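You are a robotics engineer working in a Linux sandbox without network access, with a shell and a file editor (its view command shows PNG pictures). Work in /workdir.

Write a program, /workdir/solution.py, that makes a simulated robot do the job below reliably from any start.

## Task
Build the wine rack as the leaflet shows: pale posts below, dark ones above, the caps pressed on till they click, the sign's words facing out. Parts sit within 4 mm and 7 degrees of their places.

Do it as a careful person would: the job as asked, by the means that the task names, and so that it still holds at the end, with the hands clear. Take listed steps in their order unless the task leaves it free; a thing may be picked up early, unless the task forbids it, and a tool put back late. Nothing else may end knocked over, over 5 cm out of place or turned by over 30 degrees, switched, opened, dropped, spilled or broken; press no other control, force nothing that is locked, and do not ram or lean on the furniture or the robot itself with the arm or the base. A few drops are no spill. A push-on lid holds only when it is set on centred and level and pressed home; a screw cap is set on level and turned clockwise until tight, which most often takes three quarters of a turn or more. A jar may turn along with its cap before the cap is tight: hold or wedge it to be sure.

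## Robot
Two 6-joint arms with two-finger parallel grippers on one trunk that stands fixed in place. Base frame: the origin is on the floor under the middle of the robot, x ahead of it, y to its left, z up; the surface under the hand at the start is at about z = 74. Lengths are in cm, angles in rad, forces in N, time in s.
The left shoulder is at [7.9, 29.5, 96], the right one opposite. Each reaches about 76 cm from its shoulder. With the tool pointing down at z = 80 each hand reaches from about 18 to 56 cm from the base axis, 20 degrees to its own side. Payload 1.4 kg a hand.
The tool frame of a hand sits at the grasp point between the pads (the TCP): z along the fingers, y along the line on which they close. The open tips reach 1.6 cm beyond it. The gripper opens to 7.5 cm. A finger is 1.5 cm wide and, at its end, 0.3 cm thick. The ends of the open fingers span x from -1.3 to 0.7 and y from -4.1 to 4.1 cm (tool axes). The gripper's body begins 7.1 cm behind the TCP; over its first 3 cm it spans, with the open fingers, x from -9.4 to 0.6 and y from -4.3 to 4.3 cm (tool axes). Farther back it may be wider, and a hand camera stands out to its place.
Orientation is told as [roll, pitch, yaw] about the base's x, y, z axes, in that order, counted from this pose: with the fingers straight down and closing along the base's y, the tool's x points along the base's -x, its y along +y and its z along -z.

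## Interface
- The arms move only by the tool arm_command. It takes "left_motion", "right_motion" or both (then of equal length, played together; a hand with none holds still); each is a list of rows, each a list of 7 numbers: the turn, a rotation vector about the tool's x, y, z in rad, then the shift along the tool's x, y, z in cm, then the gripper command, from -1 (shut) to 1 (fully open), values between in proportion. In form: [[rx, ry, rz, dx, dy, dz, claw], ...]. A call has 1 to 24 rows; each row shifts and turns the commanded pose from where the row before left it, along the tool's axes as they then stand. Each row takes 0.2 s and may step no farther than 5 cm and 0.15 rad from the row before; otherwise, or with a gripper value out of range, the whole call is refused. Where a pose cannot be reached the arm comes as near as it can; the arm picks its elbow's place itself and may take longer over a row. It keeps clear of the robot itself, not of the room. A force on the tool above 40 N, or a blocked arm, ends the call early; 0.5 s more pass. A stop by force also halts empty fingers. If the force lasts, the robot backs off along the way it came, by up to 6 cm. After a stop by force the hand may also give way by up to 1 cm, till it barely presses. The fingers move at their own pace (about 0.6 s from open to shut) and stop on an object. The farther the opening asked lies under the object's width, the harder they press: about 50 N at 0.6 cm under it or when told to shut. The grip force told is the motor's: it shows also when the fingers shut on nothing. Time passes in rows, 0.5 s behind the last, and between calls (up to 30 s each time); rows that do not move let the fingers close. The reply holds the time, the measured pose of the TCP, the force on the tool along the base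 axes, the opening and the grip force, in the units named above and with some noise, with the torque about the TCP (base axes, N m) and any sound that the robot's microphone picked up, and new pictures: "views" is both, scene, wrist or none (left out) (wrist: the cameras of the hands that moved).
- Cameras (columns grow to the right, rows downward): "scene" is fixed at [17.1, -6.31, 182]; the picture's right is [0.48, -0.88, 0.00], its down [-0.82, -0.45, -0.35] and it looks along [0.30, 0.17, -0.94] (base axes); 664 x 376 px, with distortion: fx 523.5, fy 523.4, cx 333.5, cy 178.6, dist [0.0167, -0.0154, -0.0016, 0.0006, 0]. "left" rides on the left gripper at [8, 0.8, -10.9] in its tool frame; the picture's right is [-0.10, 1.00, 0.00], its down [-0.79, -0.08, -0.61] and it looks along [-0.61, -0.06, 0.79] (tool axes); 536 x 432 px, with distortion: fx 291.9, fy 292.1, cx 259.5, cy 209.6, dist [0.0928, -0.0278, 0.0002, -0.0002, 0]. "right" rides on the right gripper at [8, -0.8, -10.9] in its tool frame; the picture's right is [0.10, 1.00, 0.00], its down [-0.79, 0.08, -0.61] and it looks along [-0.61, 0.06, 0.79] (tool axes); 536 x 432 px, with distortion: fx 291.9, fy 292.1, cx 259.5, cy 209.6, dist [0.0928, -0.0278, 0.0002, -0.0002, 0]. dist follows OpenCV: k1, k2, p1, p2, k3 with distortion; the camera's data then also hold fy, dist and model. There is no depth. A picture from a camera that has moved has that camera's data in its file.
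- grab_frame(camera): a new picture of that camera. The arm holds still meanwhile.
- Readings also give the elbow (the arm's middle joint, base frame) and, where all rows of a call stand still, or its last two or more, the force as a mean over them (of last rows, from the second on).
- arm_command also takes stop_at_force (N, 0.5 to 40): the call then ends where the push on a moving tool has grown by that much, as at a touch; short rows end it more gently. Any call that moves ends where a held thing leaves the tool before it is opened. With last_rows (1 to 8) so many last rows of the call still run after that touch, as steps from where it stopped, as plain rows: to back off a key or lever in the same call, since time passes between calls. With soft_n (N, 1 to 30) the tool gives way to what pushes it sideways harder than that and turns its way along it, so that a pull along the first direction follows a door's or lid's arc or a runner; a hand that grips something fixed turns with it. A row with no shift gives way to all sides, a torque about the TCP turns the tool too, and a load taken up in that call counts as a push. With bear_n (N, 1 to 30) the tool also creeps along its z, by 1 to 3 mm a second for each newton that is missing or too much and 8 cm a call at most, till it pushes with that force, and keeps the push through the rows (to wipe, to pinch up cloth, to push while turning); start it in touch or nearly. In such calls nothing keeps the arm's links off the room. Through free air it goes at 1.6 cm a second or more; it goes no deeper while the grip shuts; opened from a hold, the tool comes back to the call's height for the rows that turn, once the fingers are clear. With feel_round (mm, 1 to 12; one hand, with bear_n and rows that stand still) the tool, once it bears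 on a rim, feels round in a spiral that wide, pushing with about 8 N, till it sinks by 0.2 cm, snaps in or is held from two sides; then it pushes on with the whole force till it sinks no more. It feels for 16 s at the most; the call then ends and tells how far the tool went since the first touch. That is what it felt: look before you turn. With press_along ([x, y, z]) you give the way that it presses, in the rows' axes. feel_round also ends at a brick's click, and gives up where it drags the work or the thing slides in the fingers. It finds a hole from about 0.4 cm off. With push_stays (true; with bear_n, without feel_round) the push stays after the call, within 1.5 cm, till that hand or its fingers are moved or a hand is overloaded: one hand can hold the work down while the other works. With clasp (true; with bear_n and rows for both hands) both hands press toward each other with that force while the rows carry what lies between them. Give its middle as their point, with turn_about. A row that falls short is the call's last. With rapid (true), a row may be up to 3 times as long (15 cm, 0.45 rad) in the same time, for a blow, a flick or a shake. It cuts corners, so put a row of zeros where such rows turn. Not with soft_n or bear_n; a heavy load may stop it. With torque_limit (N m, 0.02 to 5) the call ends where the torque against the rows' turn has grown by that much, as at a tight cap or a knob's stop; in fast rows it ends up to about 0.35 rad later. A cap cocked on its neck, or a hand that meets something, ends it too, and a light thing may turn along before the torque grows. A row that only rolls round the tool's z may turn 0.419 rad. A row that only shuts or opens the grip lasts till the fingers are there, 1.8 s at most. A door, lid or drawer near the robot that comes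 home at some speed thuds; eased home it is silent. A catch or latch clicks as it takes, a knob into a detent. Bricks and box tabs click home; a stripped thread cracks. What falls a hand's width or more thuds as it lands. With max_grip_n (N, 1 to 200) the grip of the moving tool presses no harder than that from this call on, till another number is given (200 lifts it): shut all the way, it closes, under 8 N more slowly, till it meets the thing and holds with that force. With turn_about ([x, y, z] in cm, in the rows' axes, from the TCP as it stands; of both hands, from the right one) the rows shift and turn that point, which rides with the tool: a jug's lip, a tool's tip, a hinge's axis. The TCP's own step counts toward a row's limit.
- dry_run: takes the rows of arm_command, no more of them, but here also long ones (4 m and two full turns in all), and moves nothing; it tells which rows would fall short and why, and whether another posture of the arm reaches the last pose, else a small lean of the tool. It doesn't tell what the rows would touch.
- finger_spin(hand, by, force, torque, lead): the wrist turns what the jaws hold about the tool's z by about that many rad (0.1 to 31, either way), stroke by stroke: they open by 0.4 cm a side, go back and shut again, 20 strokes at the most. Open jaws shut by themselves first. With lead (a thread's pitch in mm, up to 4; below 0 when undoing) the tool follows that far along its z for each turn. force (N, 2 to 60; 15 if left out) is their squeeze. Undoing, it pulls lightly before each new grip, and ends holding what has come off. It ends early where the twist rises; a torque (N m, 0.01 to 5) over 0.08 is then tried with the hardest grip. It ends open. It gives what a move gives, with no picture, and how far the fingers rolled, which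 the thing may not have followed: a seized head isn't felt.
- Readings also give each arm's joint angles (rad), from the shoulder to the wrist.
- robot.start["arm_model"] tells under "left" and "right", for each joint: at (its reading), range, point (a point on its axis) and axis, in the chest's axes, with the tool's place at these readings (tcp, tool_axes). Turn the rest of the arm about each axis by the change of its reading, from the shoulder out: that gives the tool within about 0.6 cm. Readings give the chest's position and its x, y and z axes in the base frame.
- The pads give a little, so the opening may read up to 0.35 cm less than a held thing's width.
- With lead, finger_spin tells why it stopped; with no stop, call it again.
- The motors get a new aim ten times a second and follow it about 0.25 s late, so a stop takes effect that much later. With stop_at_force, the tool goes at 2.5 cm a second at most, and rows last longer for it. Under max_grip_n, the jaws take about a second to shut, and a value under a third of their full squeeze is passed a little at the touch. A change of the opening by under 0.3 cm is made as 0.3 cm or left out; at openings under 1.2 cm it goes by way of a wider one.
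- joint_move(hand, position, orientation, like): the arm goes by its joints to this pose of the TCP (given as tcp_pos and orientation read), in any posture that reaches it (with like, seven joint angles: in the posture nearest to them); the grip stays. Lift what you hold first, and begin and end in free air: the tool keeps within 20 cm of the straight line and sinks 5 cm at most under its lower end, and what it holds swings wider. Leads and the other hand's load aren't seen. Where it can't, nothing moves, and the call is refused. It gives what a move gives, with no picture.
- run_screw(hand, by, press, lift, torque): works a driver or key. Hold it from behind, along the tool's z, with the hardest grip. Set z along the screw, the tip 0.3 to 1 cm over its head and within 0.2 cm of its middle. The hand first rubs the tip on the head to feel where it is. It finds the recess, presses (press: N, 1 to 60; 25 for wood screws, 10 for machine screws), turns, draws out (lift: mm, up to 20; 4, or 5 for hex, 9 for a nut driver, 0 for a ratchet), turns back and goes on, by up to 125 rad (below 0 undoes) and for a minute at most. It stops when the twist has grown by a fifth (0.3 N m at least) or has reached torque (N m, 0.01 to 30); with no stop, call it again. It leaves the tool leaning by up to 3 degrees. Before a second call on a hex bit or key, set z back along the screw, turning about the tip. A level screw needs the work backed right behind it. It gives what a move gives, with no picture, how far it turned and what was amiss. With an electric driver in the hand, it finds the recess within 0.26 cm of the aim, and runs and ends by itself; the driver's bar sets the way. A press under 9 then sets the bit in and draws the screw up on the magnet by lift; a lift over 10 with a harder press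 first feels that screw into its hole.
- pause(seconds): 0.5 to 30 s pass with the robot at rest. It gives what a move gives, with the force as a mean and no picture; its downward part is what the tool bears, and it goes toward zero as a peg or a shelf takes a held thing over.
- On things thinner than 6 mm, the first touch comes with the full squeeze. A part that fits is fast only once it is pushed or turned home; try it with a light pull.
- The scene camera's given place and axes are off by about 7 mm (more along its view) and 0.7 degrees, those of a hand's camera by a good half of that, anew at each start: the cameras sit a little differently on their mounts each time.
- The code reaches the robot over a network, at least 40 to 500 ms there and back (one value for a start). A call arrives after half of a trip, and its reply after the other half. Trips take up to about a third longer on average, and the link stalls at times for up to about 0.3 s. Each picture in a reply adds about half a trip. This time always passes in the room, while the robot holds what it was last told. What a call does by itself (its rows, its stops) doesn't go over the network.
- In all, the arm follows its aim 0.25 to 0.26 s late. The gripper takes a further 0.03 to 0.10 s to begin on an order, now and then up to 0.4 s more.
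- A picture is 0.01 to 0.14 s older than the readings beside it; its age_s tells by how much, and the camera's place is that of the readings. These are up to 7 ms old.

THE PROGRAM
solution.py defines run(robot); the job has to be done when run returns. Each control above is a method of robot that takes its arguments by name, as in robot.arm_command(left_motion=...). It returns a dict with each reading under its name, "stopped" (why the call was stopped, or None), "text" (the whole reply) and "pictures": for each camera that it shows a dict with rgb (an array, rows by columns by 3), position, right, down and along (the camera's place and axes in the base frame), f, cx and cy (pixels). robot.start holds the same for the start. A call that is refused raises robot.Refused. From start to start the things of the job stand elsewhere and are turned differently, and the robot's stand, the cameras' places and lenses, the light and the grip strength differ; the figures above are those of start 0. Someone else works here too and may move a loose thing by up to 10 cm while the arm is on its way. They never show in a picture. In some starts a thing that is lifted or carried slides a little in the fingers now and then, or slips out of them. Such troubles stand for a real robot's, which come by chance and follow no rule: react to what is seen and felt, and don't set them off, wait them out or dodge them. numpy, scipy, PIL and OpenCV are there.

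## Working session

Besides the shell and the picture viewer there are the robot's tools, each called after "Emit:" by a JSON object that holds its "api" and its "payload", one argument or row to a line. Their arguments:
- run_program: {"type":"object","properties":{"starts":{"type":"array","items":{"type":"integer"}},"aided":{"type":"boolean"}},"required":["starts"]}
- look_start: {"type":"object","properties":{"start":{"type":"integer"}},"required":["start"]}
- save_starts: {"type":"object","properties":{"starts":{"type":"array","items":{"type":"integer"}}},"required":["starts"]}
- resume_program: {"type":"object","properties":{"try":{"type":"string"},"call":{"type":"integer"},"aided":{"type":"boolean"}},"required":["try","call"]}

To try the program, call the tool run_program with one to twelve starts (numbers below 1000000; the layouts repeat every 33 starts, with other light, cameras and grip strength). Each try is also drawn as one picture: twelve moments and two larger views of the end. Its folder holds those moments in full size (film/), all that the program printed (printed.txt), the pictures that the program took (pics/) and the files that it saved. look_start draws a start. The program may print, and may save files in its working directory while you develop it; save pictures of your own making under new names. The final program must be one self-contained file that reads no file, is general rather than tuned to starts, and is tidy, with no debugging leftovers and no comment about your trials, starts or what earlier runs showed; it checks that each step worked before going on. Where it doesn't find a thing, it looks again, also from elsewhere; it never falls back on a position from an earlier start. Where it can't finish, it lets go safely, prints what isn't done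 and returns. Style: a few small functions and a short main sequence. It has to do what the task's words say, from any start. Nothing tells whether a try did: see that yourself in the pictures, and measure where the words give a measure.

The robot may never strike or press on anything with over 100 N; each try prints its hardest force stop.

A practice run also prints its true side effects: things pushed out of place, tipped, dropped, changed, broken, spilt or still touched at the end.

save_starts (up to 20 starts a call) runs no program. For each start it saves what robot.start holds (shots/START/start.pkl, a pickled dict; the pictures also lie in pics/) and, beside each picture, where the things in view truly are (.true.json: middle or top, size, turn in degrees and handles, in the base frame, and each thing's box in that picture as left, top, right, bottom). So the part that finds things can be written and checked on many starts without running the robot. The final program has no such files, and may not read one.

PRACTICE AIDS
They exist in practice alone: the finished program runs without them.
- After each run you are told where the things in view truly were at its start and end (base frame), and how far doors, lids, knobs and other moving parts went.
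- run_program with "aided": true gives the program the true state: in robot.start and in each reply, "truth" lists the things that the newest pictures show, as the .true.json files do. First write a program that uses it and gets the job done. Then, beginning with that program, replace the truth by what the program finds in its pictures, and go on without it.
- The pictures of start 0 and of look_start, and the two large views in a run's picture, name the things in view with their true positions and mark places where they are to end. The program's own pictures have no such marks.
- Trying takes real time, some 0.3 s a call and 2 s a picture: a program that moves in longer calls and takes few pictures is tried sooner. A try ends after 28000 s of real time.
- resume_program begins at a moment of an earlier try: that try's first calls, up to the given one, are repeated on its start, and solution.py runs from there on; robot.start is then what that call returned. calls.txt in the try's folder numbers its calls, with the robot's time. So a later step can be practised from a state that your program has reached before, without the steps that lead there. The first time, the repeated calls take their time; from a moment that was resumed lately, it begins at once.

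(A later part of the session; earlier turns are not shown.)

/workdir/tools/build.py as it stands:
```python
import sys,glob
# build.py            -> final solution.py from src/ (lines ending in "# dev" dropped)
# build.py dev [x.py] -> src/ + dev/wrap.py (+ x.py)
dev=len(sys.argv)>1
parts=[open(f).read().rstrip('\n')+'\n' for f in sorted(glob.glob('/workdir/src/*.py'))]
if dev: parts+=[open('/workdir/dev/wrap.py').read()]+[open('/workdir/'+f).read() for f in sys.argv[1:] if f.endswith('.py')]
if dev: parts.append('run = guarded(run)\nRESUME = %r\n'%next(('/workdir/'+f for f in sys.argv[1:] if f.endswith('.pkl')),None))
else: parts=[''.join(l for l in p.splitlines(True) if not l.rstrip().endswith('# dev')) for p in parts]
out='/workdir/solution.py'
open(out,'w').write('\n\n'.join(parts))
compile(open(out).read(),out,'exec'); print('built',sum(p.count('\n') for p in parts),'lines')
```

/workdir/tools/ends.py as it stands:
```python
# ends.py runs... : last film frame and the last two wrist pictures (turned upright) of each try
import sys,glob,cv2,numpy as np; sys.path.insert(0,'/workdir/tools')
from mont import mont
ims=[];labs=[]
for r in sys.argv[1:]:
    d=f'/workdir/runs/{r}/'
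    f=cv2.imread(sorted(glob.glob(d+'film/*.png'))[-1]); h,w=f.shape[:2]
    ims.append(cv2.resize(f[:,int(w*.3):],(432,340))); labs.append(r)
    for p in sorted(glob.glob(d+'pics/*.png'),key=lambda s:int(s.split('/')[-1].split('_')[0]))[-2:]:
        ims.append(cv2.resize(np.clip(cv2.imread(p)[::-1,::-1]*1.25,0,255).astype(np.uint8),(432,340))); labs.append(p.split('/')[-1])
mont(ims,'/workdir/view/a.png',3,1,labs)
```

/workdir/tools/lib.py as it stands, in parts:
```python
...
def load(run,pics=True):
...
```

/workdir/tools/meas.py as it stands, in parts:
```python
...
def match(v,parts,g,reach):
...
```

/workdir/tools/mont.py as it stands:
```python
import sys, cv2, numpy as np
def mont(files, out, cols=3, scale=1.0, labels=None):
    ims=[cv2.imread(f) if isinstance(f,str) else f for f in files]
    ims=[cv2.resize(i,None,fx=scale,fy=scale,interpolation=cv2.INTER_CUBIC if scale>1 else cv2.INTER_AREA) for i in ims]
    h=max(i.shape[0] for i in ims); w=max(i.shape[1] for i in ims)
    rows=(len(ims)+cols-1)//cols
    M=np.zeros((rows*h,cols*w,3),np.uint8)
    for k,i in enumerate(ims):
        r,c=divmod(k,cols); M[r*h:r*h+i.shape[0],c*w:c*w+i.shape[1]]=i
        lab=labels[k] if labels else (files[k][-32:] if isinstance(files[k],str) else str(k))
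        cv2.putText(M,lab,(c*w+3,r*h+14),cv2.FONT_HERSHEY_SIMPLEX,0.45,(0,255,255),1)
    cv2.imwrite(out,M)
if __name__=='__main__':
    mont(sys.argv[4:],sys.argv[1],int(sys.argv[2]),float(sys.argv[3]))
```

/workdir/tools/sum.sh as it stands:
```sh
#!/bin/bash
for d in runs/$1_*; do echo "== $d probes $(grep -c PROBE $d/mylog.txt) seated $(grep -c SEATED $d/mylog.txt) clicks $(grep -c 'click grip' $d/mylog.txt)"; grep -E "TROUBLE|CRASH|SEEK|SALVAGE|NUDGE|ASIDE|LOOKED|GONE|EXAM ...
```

View /workdir/view/a.png

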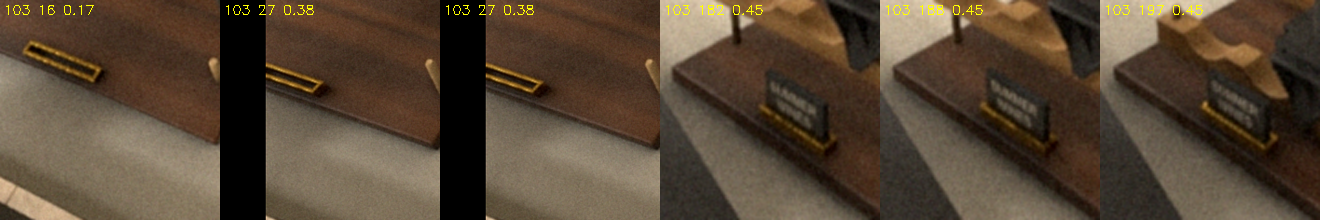

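Emit:
{"api": "run_program", "payload": {
  "starts": [104,105,106,107],
  "aided": false
}}

```text
start 104: the program ran to its end; ended at 1142 s after 524 calls; force stops 0; side effects: none; picture: runs/035_start104/film.png
truly, at the start (base frame, cm): rack base middle [34.7, 5.2, 77.0], turned -97.0 degrees; scalloped rail middle [24.1, 40.6, 75.4], turned -94.0 degrees; scalloped rail middle [29.2, 44.2, 75.4], turned -90.0 degrees; scalloped rail middle [33.9, 44.2, 75.4], turned 87.0 degrees; scalloped rail middle [39.7, 43.4, 75.4], turned -92.0 degrees; scalloped rail middle [45.7, 44.9, 75.4], turned -92.0 degrees; scalloped rail middle [54.1, 21.7, 75.4], turned -80.0 degrees; dark post middle [50.0, -16.7, 80.6], turned -90.0 degrees; dark post middle [50.0, -21.9, 80.6], turned -90.0 degrees; dark post middle [50.0, -27.1, 80.6], turned -90.0 degrees; dark post middle [50.0, -32.3, 80.6], turned -90.0 degrees; pale post middle [44.0, -16.7, 80.6], turned -90.0 degrees; pale post middle [44.0, -21.9, 80.6], turned -90.0 degrees; pale post middle [44.0, -27.1, 80.6], turned -90.0 degrees; pale post middle [44.0, -32.3, 80.6], turned -90.0 degrees; slate sign middle [28.4, -28.9, 76.5], turned -90.0 degrees
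truly, at the end (base frame, cm): rack base middle [34.0, 5.9, 77.0], turned -71.0 degrees; scalloped rail middle [40.9, 8.3, 77.2], turned 109.0 degrees; scalloped rail middle [29.5, 4.5, 77.2], turned 108.0 degrees; scalloped rail middle [40.9, 8.4, 87.4], turned -71.0 degrees; scalloped rail middle [29.5, 4.4, 87.4], turned 109.0 degrees; scalloped rail middle [40.9, 8.4, 97.6], turned 109.0 degrees; scalloped rail middle [29.5, 4.5, 97.6], turned -71.0 degrees; dark post middle [34.0, -8.8, 94.6], turned 160.0 degrees; dark post middle [45.5, -4.9, 94.6], turned 179.0 degrees; dark post middle [25.0, 17.7, 94.6], turned -81.0 degrees; dark post middle [36.5, 21.6, 94.6], turned -60.0 degrees; pale post middle [25.0, 17.7, 84.4], turned 77.0 degrees; pale post middle [45.4, -4.9, 84.4], turned -42.0 degrees; pale post middle [34.0, -8.8, 84.4], turned -62.0 degrees; brass cap middle [45.5, -4.9, 100.2], turned 58.0 degrees; brass cap middle [36.5, 21.6, 100.2], turned 90.0 degrees
The rack is built.

start 105: the program ran to its end; ended at 1247 s after 533 calls; force stops 0; side effects: none; picture: runs/035_start105/film.png
truly, at the start (base frame, cm): rack base middle [45.5, 6.5, 77.0], turned -69.0 degrees; scalloped rail middle [25.7, 44.9, 75.4], turned -94.0 degrees; scalloped rail middle [32.9, 44.9, 75.4], turned -82.0 degrees; scalloped rail middle [40.2, 42.5, 75.4], turned -90.0 degrees; scalloped rail middle [44.4, 47.1, 75.4], turned -91.0 degrees; scalloped rail middle [50.7, 43.2, 75.4], turned -86.0 degrees; scalloped rail middle [57.2, 43.3, 75.4], turned -91.0 degrees; dark post middle [53.6, -18.0, 80.6], turned -91.0 degrees; dark post middle [53.4, -23.2, 80.6], turned -91.0 degrees; dark post middle [53.3, -28.4, 80.6],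 turned -91.0 degrees; dark post middle [53.2, -33.6, 80.6], turned -91.0 degrees; pale post middle [47.6, -17.8, 80.6], turned -91.0 degrees; pale post middle [47.4, -23.0, 80.6], turned -91.0 degrees; pale post middle [47.3, -28.2, 80.6], turned -91.0 degrees; pale post middle [47.2, -33.4, 80.6], turned -91.0 degrees; slate sign middle [34.1, -20.8, 76.5], turned -94.0 degrees
truly, at the end (base frame, cm): rack base middle [40.2, 6.1, 77.0], turned -68.0 degrees; scalloped rail middle [47.0, 8.8, 77.2], turned 112.0 degrees; scalloped rail middle [35.9, 4.3, 77.2], turned 112.0 degrees; scalloped rail middle [47.0, 8.9, 87.4], turned 112.0 degrees; scalloped rail middle [35.9, 4.4, 87.4], turned 112.0 degrees; scalloped rail middle [47.0, 8.9, 97.6], turned 112.0 degrees; scalloped rail middle [35.9, 4.4, 97.6], turned 112.0 degrees; dark post middle [41.1, -8.6, 94.6], turned -81.0 degrees; dark post middle [30.7, 17.4, 94.6], turned -100.0 degrees; dark post middle [52.3, -4.1, 94.6], turned -140.0 degrees; dark post middle [41.8, 21.8, 94.6], turned -80.0 degrees; pale post middle [41.8, 21.8, 84.4], turned -100.0 degrees; pale post middle [52.2, -4.1, 84.4], turned -21.0 degrees; pale post middle [30.7, 17.4, 84.4], turned 101.0 degrees; pale post middle [41.1, -8.5, 84.4], turned 99.0 degrees; slate sign middle [32.3, 2.9, 77.9], turned -68.0 degrees
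The rack is built.

start 106: the program ran to its end; ended at 1210 s after 557 calls; force stops 0; side effects: none; picture: runs/035_start106/film.png
truly, at the start (base frame, cm): rack base middle [46.8, -2.2, 77.0], turned -88.0 degrees; scalloped rail middle [32.9, 30.4, 75.4], turned -87.0 degrees; scalloped rail middle [38.0, 34.3, 75.4], turned -91.0 degrees; scalloped rail middle [42.4, 34.9, 75.4], turned -89.0 degrees; scalloped rail middle [47.4, 32.1, 75.4], turned -86.0 degrees; scalloped rail middle [55.2, 31.8, 75.4], turned -85.0 degrees; scalloped rail middle [62.9, 28.2, 75.4], turned -87.0 degrees; dark post middle [60.0, -26.7, 80.6], turned -90.0 degrees; dark post middle [60.0, -31.9, 80.6], turned -90.0 degrees; dark post middle [60.0, -37.1, 80.6], turned -90.0 degrees; dark post middle [60.0, -42.3, 80.6], turned -90.0 degrees; pale post middle [54.0, -26.7, 80.6], turned -90.0 degrees; pale post middle [54.0, -31.9, 80.6], turned -90.0 degrees; pale post middle [54.0, -37.1, 80.6], turned -90.0 degrees; pale post middle [54.0, -42.3, 80.6], turned -90.0 degrees; slate sign middle [37.2, -39.5, 76.5], turned -101.0 degrees
truly, at the end (base frame, cm): rack base middle [46.0, -3.6, 77.0], turned -113.0 degrees; scalloped rail middle [52.8, -6.5, 77.2], turned -113.0 degrees; scalloped rail middle [41.7, -1.9, 77.2], turned -113.0 degrees; scalloped rail middle [52.8, -6.5, 87.4], turned 67.0 degrees; scalloped rail middle [41.8, -1.8, 87.4], turned -113.0 degrees; scalloped rail middle [52.8, -6.5, 97.6], turned -113.0 degrees; scalloped rail middle [41.8, -1.8, 97.6], turned -113.0 degrees; dark post middle [36.2, -14.7, 94.6], turned -4.0 degrees; dark post middle [47.3, -19.4, 94.6], turned 157.0 degrees; dark post middle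 [47.3, 11.1, 94.6], turned -103.0 degrees; dark post middle [58.3, 6.3, 94.6], turned -82.0 degrees; pale post middle [47.3, 11.1, 84.4], turned 35.0 degrees; pale post middle [47.3, -19.4, 84.4], turned 76.0 degrees; pale post middle [36.3, -14.7, 84.4], turned -144.0 degrees; pale post middle [58.3, 6.3, 84.4], turned -81.0 degrees; slate sign middle [38.2, -0.3, 77.9], turned -113.0 degrees
The rack is built.

start 107: the program ran to its end; ended at 1174 s after 561 calls; force stops 0; side effects: none; picture: runs/035_start107/film.png
truly, at the start (base frame, cm): rack base middle [40.7, 6.6, 77.0], turned -69.0 degrees; scalloped rail middle [26.4, 44.3, 75.4], turned -96.0 degrees; scalloped rail middle [33.2, 42.5, 75.4], turned -91.0 degrees; scalloped rail middle [39.2, 42.5, 75.4], turned -97.0 degrees; scalloped rail middle [47.0, 42.5, 75.4], turned -91.0 degrees; scalloped rail middle [51.4, 42.5, 75.4], turned -90.0 degrees; scalloped rail middle [63.9, 49.8, 75.4], turned -91.0 degrees; dark post middle [56.4, -16.2, 80.6], turned -90.0 degrees; dark post middle [56.4, -21.4, 80.6], turned -90.0 degrees; dark post middle [56.4, -26.6, 80.6], turned -90.0 degrees; dark post middle [56.4, -31.8, 80.6], turned -90.0 degrees; pale post middle [50.4, -16.2, 80.6], turned -90.0 degrees; pale post middle [50.4, -21.4, 80.6], turned -90.0 degrees; pale post middle [50.4, -26.6, 80.6], turned -90.0 degrees; pale post middle [50.4, -31.8, 80.6], turned -90.0 degrees; slate sign middle [30.8, -24.0, 76.5], turned -95.0 degrees
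truly, at the end (base frame, cm): rack base middle [38.3, 6.1, 77.0], turned -69.0 degrees; scalloped rail middle [45.1, 8.6, 77.2], turned 111.0 degrees; scalloped rail middle [33.9, 4.4, 77.2], turned 111.0 degrees; scalloped rail middle [45.2, 8.7, 87.4], turned 111.0 degrees; scalloped rail middle [33.9, 4.4, 87.4], turned 111.0 degrees; scalloped rail middle [45.2, 8.7, 97.6], turned 111.0 degrees; scalloped rail middle [33.9, 4.4, 97.6], turned 111.0 degrees; dark post middle [38.9, -8.6, 94.6], turned -159.0 degrees; dark post middle [29.0, 17.5, 94.6], turned -98.0 degrees; dark post middle [50.2, -4.4, 94.6], turned -121.0 degrees; dark post middle [40.2, 21.8, 94.6], turned -78.0 degrees; pale post middle [40.2, 21.8, 84.4], turned 40.0 degrees; pale post middle [50.1, -4.4, 84.4], turned 40.0 degrees; pale post middle [29.0, 17.5, 84.4], turned 100.0 degrees; pale post middle [38.8, -8.7, 84.4], turned -139.0 degrees; slate sign middle [30.3, 3.1, 77.9], turned -69.0 degrees
The rack is built.
```

```bash
cd /workdir; python3 tools/signs.py 035_start104:34.0:5.9:-71; cp view/a.png view/b.png; python3 tools/ends.py 035_start104 035_start105 035_start106 035_start107; python3 - <<'E'
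import cv2,numpy as np
a,b=cv2.imread('/workdir/view/a.png'),cv2.imread('/workdir/view/b.png')
b=cv2.resize(b,(a.shape[1],b.shape[0]*a.shape[1]//b.shape[1])); cv2.imwrite('/workdir/view/a.png',cv2.resize(np.vstack([a,b]),None,fx=.85,fy=.85,interpolation=cv2.INTER_AREA))
E
```

```text
(no output)
```

View /workdir/view/a.png

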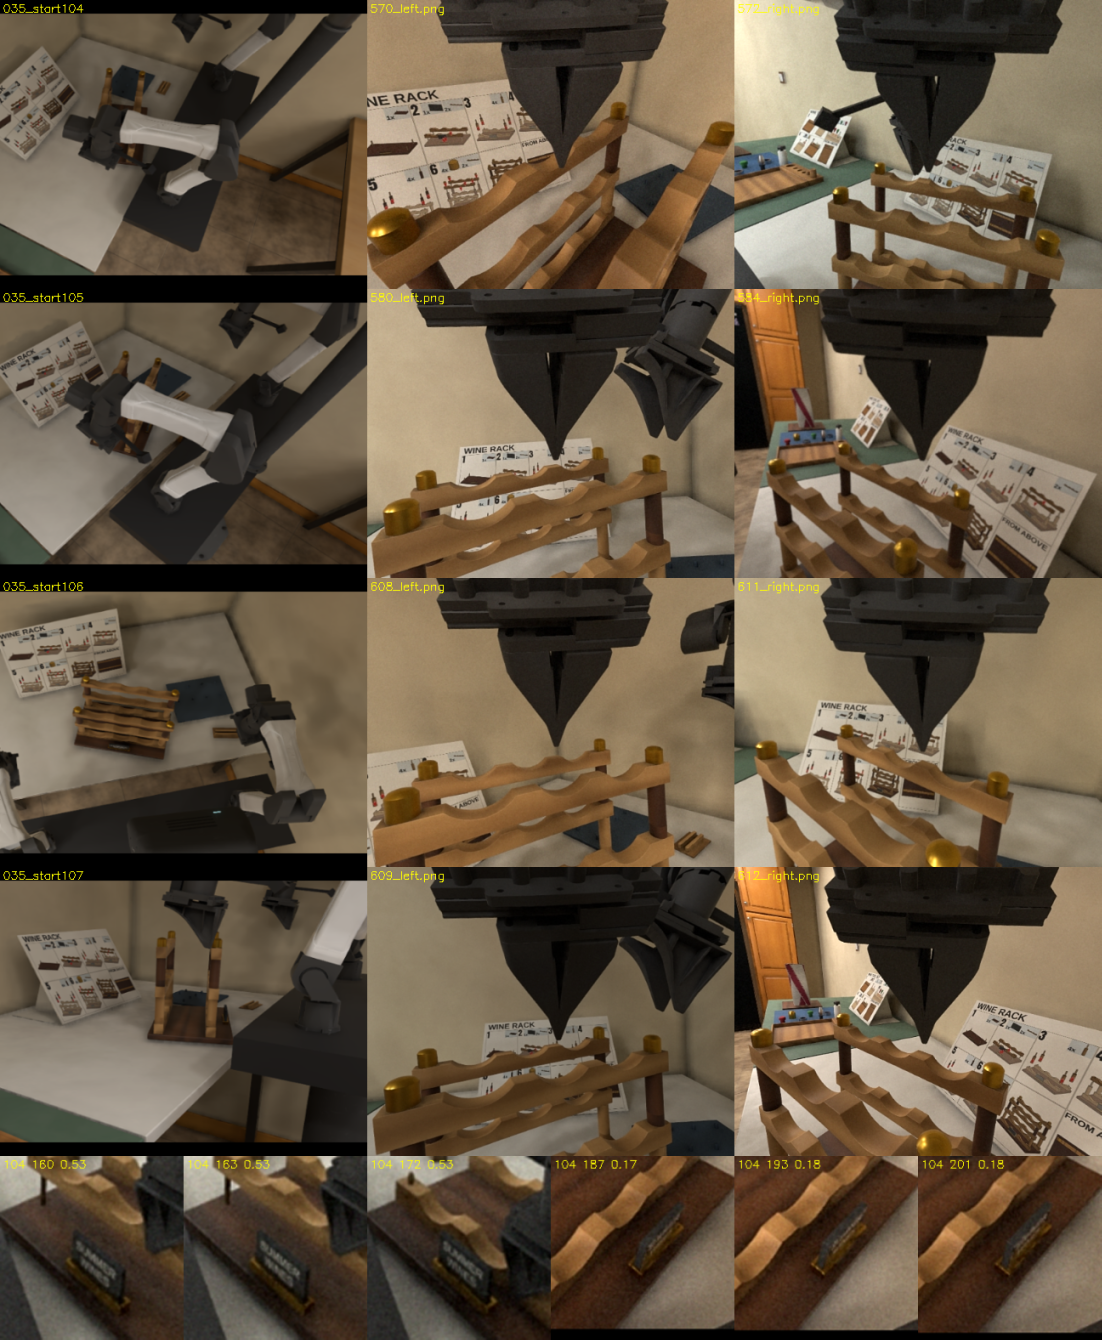

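Emit:
{"api": "run_program", "payload": {
  "starts": [109,110,111,112],
  "aided": false
}}

```text
start 109: the program ran to its end; ended at 1269 s after 567 calls; force stops 0; side effects: none; picture: runs/036_start109/film.png
truly, at the start (base frame, cm): rack base middle [39.3, 9.0, 77.0], turned -90.0 degrees; scalloped rail middle [24.7, 30.5, 75.4], turned -88.0 degrees; scalloped rail middle [29.7, 42.7, 75.4], turned -89.0 degrees; scalloped rail middle [36.0, 42.7, 75.4], turned -93.0 degrees; scalloped rail middle [40.8, 42.5, 75.4], turned -90.0 degrees; scalloped rail middle [45.3, 44.2, 75.4], turned -87.0 degrees; scalloped rail middle [53.6, 44.5, 75.4], turned -89.0 degrees; dark post middle [48.4, -17.9, 80.6], turned -90.0 degrees; dark post middle [48.4, -23.1, 80.6], turned -90.0 degrees; dark post middle [48.4, -28.3, 80.6], turned -90.0 degrees; dark post middle [48.4, -33.5, 80.6], turned -90.0 degrees; pale post middle [42.4, -17.9, 80.6], turned -90.0 degrees; pale post middle [42.4, -23.1, 80.6], turned -90.0 degrees; pale post middle [42.4, -28.3, 80.6], turned -90.0 degrees; pale post middle [42.4, -33.5, 80.6], turned -90.0 degrees; slate sign middle [27.1, -28.1, 76.5], turned -73.0 degrees
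truly, at the end (base frame, cm): rack base middle [44.3, 6.3, 77.0], turned -115.0 degrees; scalloped rail middle [50.9, 3.1, 77.2], turned -116.0 degrees; scalloped rail middle [40.1, 8.2, 77.2], turned 64.0 degrees; scalloped rail middle [51.0, 3.1, 87.4], turned 64.0 degrees; scalloped rail middle [40.1, 8.2, 87.4], turned 65.0 degrees; scalloped rail middle [51.0, 3.2, 97.6], turned -115.0 degrees; scalloped rail middle [40.0, 8.3, 97.6], turned 64.0 degrees; dark post middle [57.0, 15.8, 94.6], turned -148.0 degrees; dark post middle [46.1, 20.9, 94.6], turned -128.0 degrees; dark post middle [34.0, -4.4, 94.6], turned -64.0 degrees; dark post middle [44.9, -9.5, 94.6], turned 12.0 degrees; pale post middle [57.0, 15.8, 84.4], turned 14.0 degrees; pale post middle [46.1, 20.9, 84.4], turned 30.0 degrees; pale post middle [34.0, -4.4, 84.4], turned -45.0 degrees; pale post middle [44.9, -9.5, 84.4], turned 72.0 degrees; slate sign middle [36.5, 9.9, 77.9], turned -115.0 degrees
The rack is built.

start 110: the program ran to its end; ended at 1858 s after 786 calls; force stops 0; side effects: none; picture: runs/036_start110/film.png
truly, at the start (base frame, cm): rack base middle [47.2, 10.4, 77.0], turned 85.0 degrees; scalloped rail middle [26.6, 34.2, 75.4], turned -105.0 degrees; scalloped rail middle [35.5, 48.7, 75.4], turned -88.0 degrees; scalloped rail middle [41.0, 47.9, 75.4], turned -94.0 degrees; scalloped rail middle [46.5, 45.2, 75.4], turned -92.0 degrees; scalloped rail middle [52.2, 49.6, 75.4], turned -89.0 degrees; scalloped rail middle [58.0, 49.4, 75.4], turned -88.0 degrees; dark post middle [58.9, -11.4, 80.6], turned -86.0 degrees; dark post middle [59.3, -16.6, 80.6], turned -86.0 degrees; dark post middle [59.6, -21.8, 80.6],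 turned -86.0 degrees; dark post middle [59.9, -27.0, 80.6], turned -86.0 degrees; pale post middle [53.0, -11.8, 80.6], turned -86.0 degrees; pale post middle [53.3, -17.0, 80.6], turned -86.0 degrees; pale post middle [53.6, -22.2, 80.6], turned -86.0 degrees; pale post middle [54.0, -27.4, 80.6], turned -86.0 degrees; slate sign middle [32.4, -16.5, 76.5], turned -90.0 degrees
truly, at the end (base frame, cm): rack base middle [38.4, 12.7, 77.0], turned 74.0 degrees; scalloped rail middle [42.9, 11.4, 77.2], turned -107.0 degrees; scalloped rail middle [31.4, 14.8, 77.2], turned -106.0 degrees; scalloped rail middle [43.0, 11.4, 87.4], turned 74.0 degrees; scalloped rail middle [31.4, 14.7, 87.4], turned 74.0 degrees; scalloped rail middle [43.0, 11.4, 97.6], turned 73.0 degrees; scalloped rail middle [31.5, 14.8, 97.6], turned 73.0 degrees; dark post middle [46.9, 24.8, 94.6], turned -114.0 degrees; dark post middle [35.4, 28.2, 94.6], turned 46.0 degrees; dark post middle [39.0, -2.1, 94.6], turned -55.0 degrees; dark post middle [27.5, 1.3, 94.6], turned -93.0 degrees; pale post middle [46.9, 24.7, 84.4], turned -118.0 degrees; pale post middle [35.4, 28.2, 84.4], turned 44.0 degrees; pale post middle [27.5, 1.3, 84.4], turned 38.0 degrees; pale post middle [38.9, -2.1, 84.4], turned 105.0 degrees; slate sign middle [46.6, 10.2, 77.9], turned 74.0 degrees
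The rack is built.

start 111: the program ran to its end; ended at 1310 s after 530 calls; force stops 0; side effects: none; picture: runs/036_start111/film.png
truly, at the start (base frame, cm): rack base middle [36.6, -5.7, 77.0], turned -179.0 degrees; scalloped rail middle [24.1, 37.5, 75.4], turned -92.0 degrees; scalloped rail middle [38.5, 34.7, 75.4], turned -82.0 degrees; scalloped rail middle [34.9, 12.2, 75.4], turned -178.0 degrees; scalloped rail middle [62.5, 41.3, 75.4], turned 96.0 degrees; scalloped rail middle [56.4, 31.2, 75.4], turned -90.0 degrees; scalloped rail middle [47.5, 37.3, 75.4], turned -88.0 degrees; dark post middle [50.3, -22.2, 80.6], turned -89.0 degrees; dark post middle [50.4, -27.4, 80.6], turned -89.0 degrees; dark post middle [50.5, -32.6, 80.6], turned -89.0 degrees; dark post middle [50.6, -37.8, 80.6], turned -89.0 degrees; pale post middle [44.3, -22.3, 80.6], turned -89.0 degrees; pale post middle [44.4, -27.5, 80.6], turned -89.0 degrees; pale post middle [44.5, -32.7, 80.6], turned -89.0 degrees; pale post middle [44.6, -37.9, 80.6], turned -89.0 degrees; slate sign middle [26.7, -29.5, 76.5], turned -112.0 degrees
truly, at the end (base frame, cm): rack base middle [36.1, -3.0, 77.0], turned -140.0 degrees; scalloped rail middle [40.8, -8.6, 77.2], turned 40.0 degrees; scalloped rail middle [40.8, -8.6, 87.4], turned -140.0 degrees; scalloped rail middle [33.1, 0.6, 77.2], turned -140.0 degrees; scalloped rail middle [33.1, 0.6, 97.6], turned -140.0 degrees; scalloped rail middle [40.8, -8.6, 97.6], turned -140.0 degrees; scalloped rail middle [33.1, 0.5, 87.4], turned -140.0 degrees; dark post middle [22.4, -8.5, 94.6], turned 172.0 degrees; dark post middle [30.0, -17.6, 94.6], turned 90.0 degrees; dark post middle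 [43.9, 9.5, 94.6], turned -129.0 degrees; dark post middle [51.5, 0.3, 94.6], turned -69.0 degrees; pale post middle [51.5, 0.3, 84.4], turned 50.0 degrees; pale post middle [43.8, 9.5, 84.4], turned 9.0 degrees; pale post middle [30.0, -17.6, 84.4], turned 149.0 degrees; pale post middle [22.4, -8.5, 84.4], turned 170.0 degrees; slate sign middle [30.6, 3.5, 77.9], turned -140.0 degrees
The rack is built.

start 112: the program ran to its end; ended at 2078 s after 684 calls; force stops 0; side effects: none; picture: runs/036_start112/film.png
truly, at the start (base frame, cm): rack base middle [37.0, 12.3, 77.0], turned 159.0 degrees; scalloped rail middle [23.1, 45.9, 75.4], turned -92.0 degrees; scalloped rail middle [29.1, 48.9, 75.4], turned -92.0 degrees; scalloped rail middle [35.7, 54.8, 75.4], turned 83.0 degrees; scalloped rail middle [46.4, 47.9, 75.4], turned 96.0 degrees; scalloped rail middle [58.6, 49.7, 75.4], turned 88.0 degrees; scalloped rail middle [53.7, 47.8, 75.4], turned -90.0 degrees; dark post middle [50.0, -11.7, 80.6], turned -90.0 degrees; dark post middle [50.0, -16.9, 80.6], turned -90.0 degrees; dark post middle [50.0, -22.1, 80.6], turned -90.0 degrees; dark post middle [50.0, -27.3, 80.6], turned -90.0 degrees; pale post middle [44.0, -11.7, 80.6], turned -90.0 degrees; pale post middle [44.0, -16.9, 80.6], turned -90.0 degrees; pale post middle [44.0, -22.1, 80.6], turned -90.0 degrees; pale post middle [44.0, -27.3, 80.6], turned -90.0 degrees; slate sign middle [27.5, -19.2, 76.5], turned -90.0 degrees
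truly, at the end (base frame, cm): rack base middle [37.0, 12.3, 77.0], turned 159.0 degrees; scalloped rail middle [38.6, 16.6, 77.2], turned 159.0 degrees; scalloped rail middle [34.4, 5.4, 77.2], turned 159.0 degrees; scalloped rail middle [34.5, 5.5, 87.4], turned 159.0 degrees; scalloped rail middle [38.6, 16.7, 87.4], turned -21.0 degrees; scalloped rail middle [38.6, 16.6, 97.6], turned -21.0 degrees; scalloped rail middle [34.6, -34.3, 75.4], turned -19.0 degrees; dark post middle [51.8, 11.7, 94.6], turned -131.0 degrees; dark post middle [47.6, 0.5, 94.6], turned 28.0 degrees; dark post middle [25.6, 21.6, 94.6], turned 68.0 degrees; dark post middle [21.3, 10.5, 94.6], turned 108.0 degrees; pale post middle [51.7, 11.6, 84.4], turned 30.0 degrees; pale post middle [47.6, 0.5, 84.4], turned -11.0 degrees; pale post middle [25.6, 21.7, 84.4], turned 88.0 degrees; pale post middle [21.3, 10.4, 84.4], turned 148.0 degrees; slate sign middle [40.0, 20.3, 77.9], turned 159.0 degrees
Stopped: there is no way to bring the rail to its seat
Not done: the rail at (-14.0, 7.35) of level 3, the cap at (-14.0, -4.65) of level 3, the cap at (-14.0, 7.35) of level 3, the cap at (14.0, -4.65) of level 3, the cap at (14.0, 7.35) of level 3
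```

View /workdir/runs/036_start112/film.png

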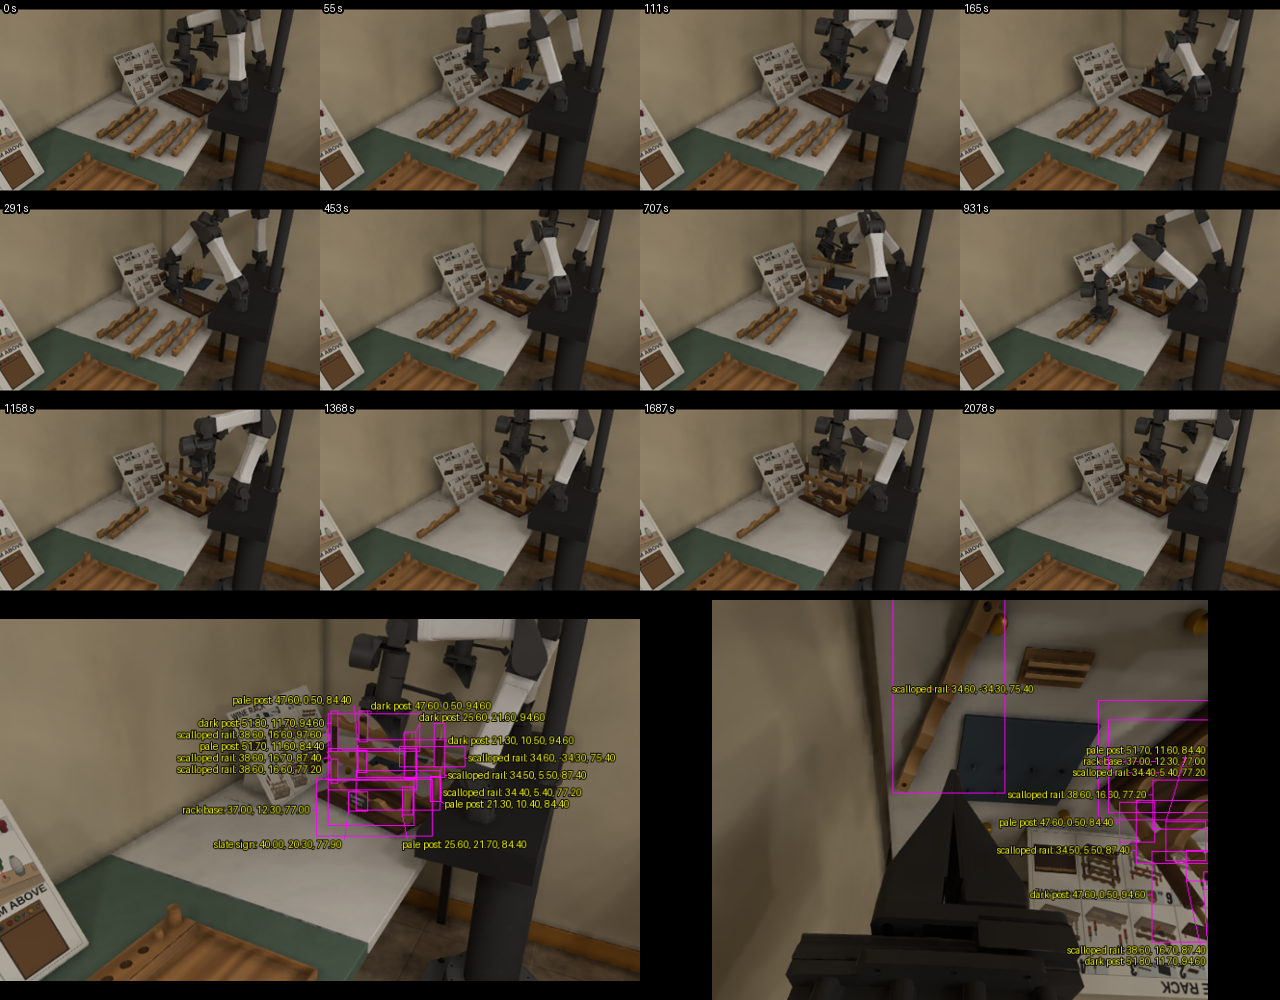

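```bash
cd /workdir; python3 - <<'E'
import re
L=[l.split() for l in open('runs/036_start112/calls.txt') if re.match(r'\d',l)]
print(L[0], len(L))
t=[(l[0],float(l[1]),' '.join(l[3:])) for l in L]
print([(a[0],a[1],round(b[1]-a[1])) for a,b in zip(t,t[1:]) if b[1]-a[1]>14])
print([(a[0],a[1],a[2]) for a in t if a[2]!='arm_command'])
E
cd tools; for e in 1 2 3 4 5 6; do ERR=$e OMP_NUM_THREADS=1 python3 fake.py 13 -v | grep -E "BASE|TROUBLE|sim " | cut -c1-200 & [ $((e%2)) = 0 ] && wait; done
```

```text
['1', '1.4', 's', 'arm_command'] 684
[('77', 199.9, 35), ('281', 652.6, 18), ('316', 760.5, 34), ('333', 837.3, 34), ('523', 1280.2, 16), ('560', 1395.1, 31), ('578', 1478.7, 36), ('596', 1564.2, 35), ('614', 1642.6, 35), ('633', 1728.8, 31), ('659', 1808.0, 31), ('663', 1845.3, 31), ('666', 1878.5, 31), ('669', 1911.8, 31), ('672', 1945.1, 31), ('675', 1978.4, 31), ('678', 2011.7, 31), ('681', 2044.9, 31)]
[('269', 616.5, 'joint_move'), ('271', 619.9, 'joint_move'), ('511', 1245.9, 'joint_move'), ('513', 1249.8, 'joint_move')]
BASE [37.   12.73] 159.4 to [37.   12.73] 159.4 41.5 41.5
13 ok 20 sL2 sL2 rL7 rL4 pL1 pL1 pR2 pR2 rL1 rL1 dL2 dR1 dR1 dR0 rL2 rL3 cL5 cL3 cR4 cR3 81s sim 635s
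BASE [37.   12.73] 159.4 to [40. 12.] 171.4 40.3 40.3
13 ok 20 sL2 sL2 rL7 rL4 pL1 pL1 pR2 pR1 rL1 rL1 dL1 dR1 dR1 dR0 rL2 rL2 cL3 cR4 cR7 cR3 87s sim 671s
BASE [37.   12.73] 159.4 to [37.   12.73] 159.4 41.9 41.9
13 ok 20 sL2 sL2 rL7 rL4 pL1 pL1 pR2 pR2 rL1 rL1 dL2 dR1 dR1 dR0 rL2 rL3 cL5 cL3 cR4 cR3 81s sim 637s
BASE [37.   12.73] 159.4 to [40. 12.] 171.4 40.3 40.3
13 ok 20 sL2 sL2 rL7 rL4 pL1 pL1 pR2 pR1 rL1 rL1 dL1 dL1 dR1 dR0 rL2 rL2 cL3 cR4 cL8 cR3 91s sim 691s
BASE [37.   12.73] 159.4 to [37.   12.73] 159.4 41.8 41.8
13 ok 20 sL2 sL2 rL7 rL4 pL1 pL1 pR2 pR2 rL1 rL1 dL2 dR1 dR1 dR0 rL2 rL3 cL5 cL3 cR4 cR3 88s sim 637s
BASE [37.   12.73] 159.4 to [38.  9.] 159.4 41.3 41.3
13 ok 20 sL2 sL2 rL7 rL4 pL1 pL1 pR2 pR1 rL1 rL1 dL2 dL1 dR1 dR0 rL2 rL2 cL3 cR3 cR4 cL6 90s sim 673s
```

```bash
cd /workdir; python3 tools/build.py dev
```

```text
built 2480 lines
```

Emit:
{"api": "run_program", "payload": {
  "starts": [112,110],
  "aided": true
}}

```text
start 112: the program ran to its end; ended at 1263 s after 564 calls; force stops 0; side effects: none; picture: runs/037_start112/film.png
truly, at the start (base frame, cm): rack base middle [37.0, 12.3, 77.0], turned 159.0 degrees; scalloped rail middle [23.1, 45.9, 75.4], turned -92.0 degrees; scalloped rail middle [29.1, 48.9, 75.4], turned -92.0 degrees; scalloped rail middle [35.7, 54.8, 75.4], turned 83.0 degrees; scalloped rail middle [46.4, 47.9, 75.4], turned 96.0 degrees; scalloped rail middle [58.6, 49.7, 75.4], turned 88.0 degrees; scalloped rail middle [53.7, 47.8, 75.4], turned -90.0 degrees; dark post middle [50.0, -11.7, 80.6], turned -90.0 degrees; dark post middle [50.0, -16.9, 80.6], turned -90.0 degrees; dark post middle [50.0, -22.1, 80.6], turned -90.0 degrees; dark post middle [50.0, -27.3,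 80.6], turned -90.0 degrees; pale post middle [44.0, -11.7, 80.6], turned -90.0 degrees; pale post middle [44.0, -16.9, 80.6], turned -90.0 degrees; pale post middle [44.0, -22.1, 80.6], turned -90.0 degrees; pale post middle [44.0, -27.3, 80.6], turned -90.0 degrees; slate sign middle [27.5, -19.2, 76.5], turned -90.0 degrees
truly, at the end (base frame, cm): rack base middle [37.0, 12.3, 77.0], turned 159.0 degrees; scalloped rail middle [38.6, 16.6, 77.2], turned 159.0 degrees; scalloped rail middle [34.4, 5.5, 77.2], turned 159.0 degrees; scalloped rail middle [38.7, 16.6, 87.4], turned -21.0 degrees; scalloped rail middle [34.4, 5.5, 87.4], turned -21.0 degrees; scalloped rail middle [34.4, 5.4, 97.6], turned -21.0 degrees; scalloped rail middle [38.6, 16.6, 97.6], turned 159.0 degrees; dark post middle [51.7, 11.6, 94.6], turned -136.0 degrees; dark post middle [47.6, 0.5, 94.6], turned -35.0 degrees; dark post middle [25.6, 21.6, 94.6], turned 67.0 degrees; dark post middle [21.3, 10.4, 94.6], turned 109.0 degrees; pale post middle [51.8, 11.7, 84.4], turned 30.0 degrees; pale post middle [47.5, 0.5, 84.4], turned -10.0 degrees; pale post middle [25.6, 21.6, 84.4], turned 87.0 degrees; pale post middle [21.3, 10.4, 84.4], turned 148.0 degrees; slate sign middle [40.0, 20.3, 77.9], turned 159.0 degrees
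The rack is built.

start 110: the program ran to its end; ended at 1276 s after 559 calls; force stops 0; side effects: none; picture: runs/037_start110/film.png
truly, at the start (base frame, cm): rack base middle [47.2, 10.4, 77.0], turned 85.0 degrees; scalloped rail middle [26.6, 34.2, 75.4], turned -105.0 degrees; scalloped rail middle [35.5, 48.7, 75.4], turned -88.0 degrees; scalloped rail middle [41.0, 47.9, 75.4], turned -94.0 degrees; scalloped rail middle [46.5, 45.2, 75.4], turned -92.0 degrees; scalloped rail middle [52.2, 49.6, 75.4], turned -89.0 degrees; scalloped rail middle [58.0, 49.4, 75.4], turned -88.0 degrees; dark post middle [58.9, -11.4, 80.6], turned -86.0 degrees; dark post middle [59.3, -16.6, 80.6], turned -86.0 degrees; dark post middle [59.6, -21.8, 80.6], turned -86.0 degrees; dark post middle [59.9, -27.0, 80.6], turned -86.0 degrees; pale post middle [53.0, -11.8, 80.6], turned -86.0 degrees; pale post middle [53.3, -17.0, 80.6], turned -86.0 degrees; pale post middle [53.6, -22.2, 80.6], turned -86.0 degrees; pale post middle [54.0, -27.4, 80.6], turned -86.0 degrees; slate sign middle [32.4, -16.5, 76.5], turned -90.0 degrees
truly, at the end (base frame, cm): rack base middle [38.3, 12.6, 77.0], turned 74.0 degrees; scalloped rail middle [42.7, 11.4, 77.2], turned -106.0 degrees; scalloped rail middle [31.2, 14.6, 77.2], turned 74.0 degrees; scalloped rail middle [42.8, 11.3, 87.4], turned 74.0 degrees; scalloped rail middle [31.2, 14.6, 87.4], turned 74.0 degrees; scalloped rail middle [42.8, 11.4, 97.6], turned 74.0 degrees; scalloped rail middle [31.2, 14.7, 97.6], turned 74.0 degrees; dark post middle [46.7, 24.8, 94.6], turned -114.0 degrees; dark post middle [35.2, 28.1, 94.6], turned 48.0 degrees; dark post middle [38.9, -2.1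, 94.6], turned -53.0 degrees; dark post middle [27.4, 1.2, 94.6], turned -92.0 degrees; pale post middle [46.6, 24.7, 84.4], turned -116.0 degrees; pale post middle [35.1, 28.1, 84.4], turned 44.0 degrees; pale post middle [27.3, 1.2, 84.4], turned 48.0 degrees; pale post middle [38.9, -2.1, 84.4], turned 105.0 degrees; slate sign middle [46.5, 10.3, 77.9], turned 74.0 degrees
The rack is built.
```

```bash
cd /workdir; tools/sum.sh 037; grep -E "CARRY (rail|cap|sign)|BASE" runs/037_start112/mylog.txt | sed -E 's/ +/ /g; s/\[ /[/g' | cut -c1-150; sed -n '256,290p' runs/036_start112/calls.txt | tr '\n' ';'; echo; sed -n '500,530p' runs/036_start112/calls.txt | tr '\n' ';'; ls runs/036_start112/pics | grep png | awk -F_ '$1>270 && $1<380' | tr '\n' ' '; cat runs/036_start112/pics/3[0-1][0-9]_left.json | head -c 600
```

```text
== runs/037_start110 probes 20 seated 19 clicks 4
[555 1268s] LOOKED [('s', np.int64(4), np.int64(3))]
== runs/037_start112 probes 24 seated 19 clicks 4
[29 86s] EXAMINED cap 0.95 [33.25 -16.8 75.08] x [0.01 -0. -1. ] z [-1. 0.03 -0.01]
[29 86s] SALVAGE cap right 2.20 5 20.18 False 2 
[36 110s] ASIDE cap [35.58 -4.26] tilt 87.00 [-0.76 -0.64 0.05]
[53 156s] EXAMINED cap 0.77 [34.69 -5.13 75.03] x [0.02 0.02 -1. ] z [-0.77 -0.64 -0.03]
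[53 156s] SALVAGE cap left 2.20 1 8.54 False 18 
[56 174s] SEEK base [167. 106.] [-0.38 -0.25 0.04 -0. 0. 0.02]
[60 192s] ASIDE cap [21.04 -5. ] tilt 17.00 [-0.29 0. 0.96]
[77 238s] EXAMINED cap 0.69 [20.76 -5.17 75.22] x [0.79 -0.62 0.01] z [-0.03 -0.01 1. ]
[77 238s] BASE [37.11 12.35] 158.83 to [37.11 12.35] 158.83 40.74 40.74
[77 238s] CARRY sign [27.37 -19.36 74.39] to [27.7 -5. 74. ] left grasp 16 way 0 cost 1.33 0.50
[90 291s] CARRY sign [27.85 -5.21 74. ] to [40.19 20.32 75.73] left grasp 13 way 0 cost 0.59 1.16
[135 372s] CARRY rail [23.41 46.29 74. ] to [38.82 16.71 75.72] left grasp 8 way 0 cost 3.38 3.63
[156 413s] CARRY rail [29.45 49.24 73.99] to [34.49 5.52 75.72] left grasp 8 way 0 cost 1.97 1.67
[271 647s] CARRY rail [36.09 55.24 74. ] to [38.86 16.7 85.94] left grasp 4 way 0 cost 1.17 0.34
[296 702s] CARRY rail [46.88 48.09 74. ] to [34.49 5.51 85.94] left grasp 5 way 0 cost 0.99 0.33
[412 938s] CARRY rail [54.17 47.99 74.01] to [38.89 16.73 96.18] left grasp 5 way 0 cost 1.88 0.17
[436 991s] CARRY rail [59.09 49.91 74. ] to [34.57 5.46 96.17] left grasp 7 way 0 cost 1.63 1.08
[463 1049s] CARRY cap [23.01 -28.42 74. ] to [52.02 11.66 99.02] left grasp 4 way 14 cost 1.81 1.57
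[485 1092s] CARRY cap [55.51 -6.45 73.98] to [47.74 0.39 99. ] right grasp 4 way 3 cost 1.58 1.80
[508 1145s] CARRY cap [20.77 -5.13 74. ] to [25.75 21.79 98.96] right grasp 6 way 9 cost 4.25 2.34
[536 1203s] CARRY cap [60.91 -21.84 73.99] to [21.41 10.54 98.96] right grasp 3 way 0 cost 1.36 1.85
256 590.1 s arm_command;257 597.6 s arm_command;258 598.9 s arm_command;259 604.3 s arm_command;260 605.1 s arm_command;261 606.0 s arm_command;262 607.4 s arm_command;263 608.9 s arm_command;264 610.1 s arm_command;265 611.5 s arm_command;266 613.4 s arm_command;267 614.4 s arm_command;268 615.6 s arm_command;269 616.5 s joint_move;270 619.1 s arm_command;271 619.9 s joint_move;272 624.6 s arm_command;273 625.5 s arm_command;274 631.7 s arm_command;275 632.5 s arm_command;276 638.5 s arm_command;277 639.4 s arm_command;278 643.5 s arm_command;279 644.4 s arm_command;280 651.7 s arm_command;281 652.6 s arm_command;282 670.6 s arm_command;283 674.1 s arm_command;284 674.9 s arm_command;285 676.6 s arm_command;286 678.0 s arm_command;287 679.2 s arm_command;288 680.7 s arm_command;289 689.1 s arm_command;290 695.1 s arm_command;
500 1227.7 s arm_command;501 1233.1 s arm_command;502 1234.5 s arm_command;503 1235.3 s arm_command;504 1237.0 s arm_command;505 1238.5 s arm_command;506 1239.7 s arm_command;507 1241.1 s arm_command;508 1243.0 s arm_command;509 1243.8 s arm_command;510 1245.1 s arm_command;511 1245.9 s joint_move;512 1248.9 s arm_command;513 1249.8 s joint_move;514 1254.0 s arm_command;515 1254.8 s arm_command;516 1259.8 s arm_command;517 1260.6 s arm_command;518 1267.9 s arm_command;519 1268.8 s arm_command;520 1273.4 s arm_command;521 1274.2 s arm_command;522 1279.3 s arm_command;523 1280.2 s arm_command;524 1296.7 s arm_command;525 1302.3 s arm_command;526 1303.1 s arm_command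;527 1304.7 s arm_command;528 1306.3 s arm_command;529 1307.5 s arm_command;530 1309.0 s arm_command;273_left.png 273_right.png 278_right.png 288_left.png 288_right.png 296_left.png 296_right.png 304_left.png 316_left.png 319_left.png 321_left.png 323_left.png 325_right.png 329_left.png 338_left.png 338_right.png 346_right.png 353_right.png 355_right.png 358_right.png 360_right.png 363_left.png 367_right.png 373_right.png 375_right.png 377_right.png 379_right.png {"position": [33.77, 42.94, 91.64], "right": [-0.9756, 0.2193, 0.0036], "down": [0.173, 0.7595, 0.627], "along": [0.1348, 0.6125, -0.779], "f": 291.9, "cx": 259.5, "cy": 209.6, "fy": 292.1, "dist": [0.0928, -0.0278, 0.0002, -0.0002, 0], "model": "radial", "age_s": 0.046}{"position": [31.14, 34.45, 103.61], "right": [-0.8201, 0.5709, 0.0379], "down": [0.3022, 0.3759, 0.876], "along": [0.4859, 0.7299, -0.4809], "f": 291.9, "cx": 259.5, "cy": 209.6, "fy": 292.1, "dist": [0.0928, -0.0278, 0.0002, -0.0002, 0], "model": "radial", "age_s": 0.03}{"position": [14.8, 61.91, 98.04], "right": [0.3269, 0.9
```

```bash
cd /workdir; cat > tools/seq.py <<'E'
# seq.py run a b [step] : the program's pictures between two numbers, upright
import sys,glob,cv2,json,numpy as np; sys.path.insert(0,'/workdir/tools')
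from mont import mont
r,a,b=sys.argv[1],int(sys.argv[2]),int(sys.argv[3]); n=lambda s:int(s.split('/')[-1].split('_')[0])
F=[f for f in sorted(glob.glob(f'/workdir/runs/{r}/pics/*.png'),key=n) if a<=n(f)<=b][::int(sys.argv[4]) if len(sys.argv)>4 else 1]
mont([cv2.resize(np.clip(cv2.imread(f)[::-1,::-1]*1.25,0,255).astype(np.uint8),(268,216),interpolation=cv2.INTER_AREA) for f in F],'/workdir/view/a.png',5,1,[f.split('/')[-1][:-4]+' %.0f %.0f %.0f'%tuple(json.load(open(f[:-4]+'.json'))['position']) for f in F])
E
python3 tools/seq.py 036_start112 270 380
```

```text
(no output)
```

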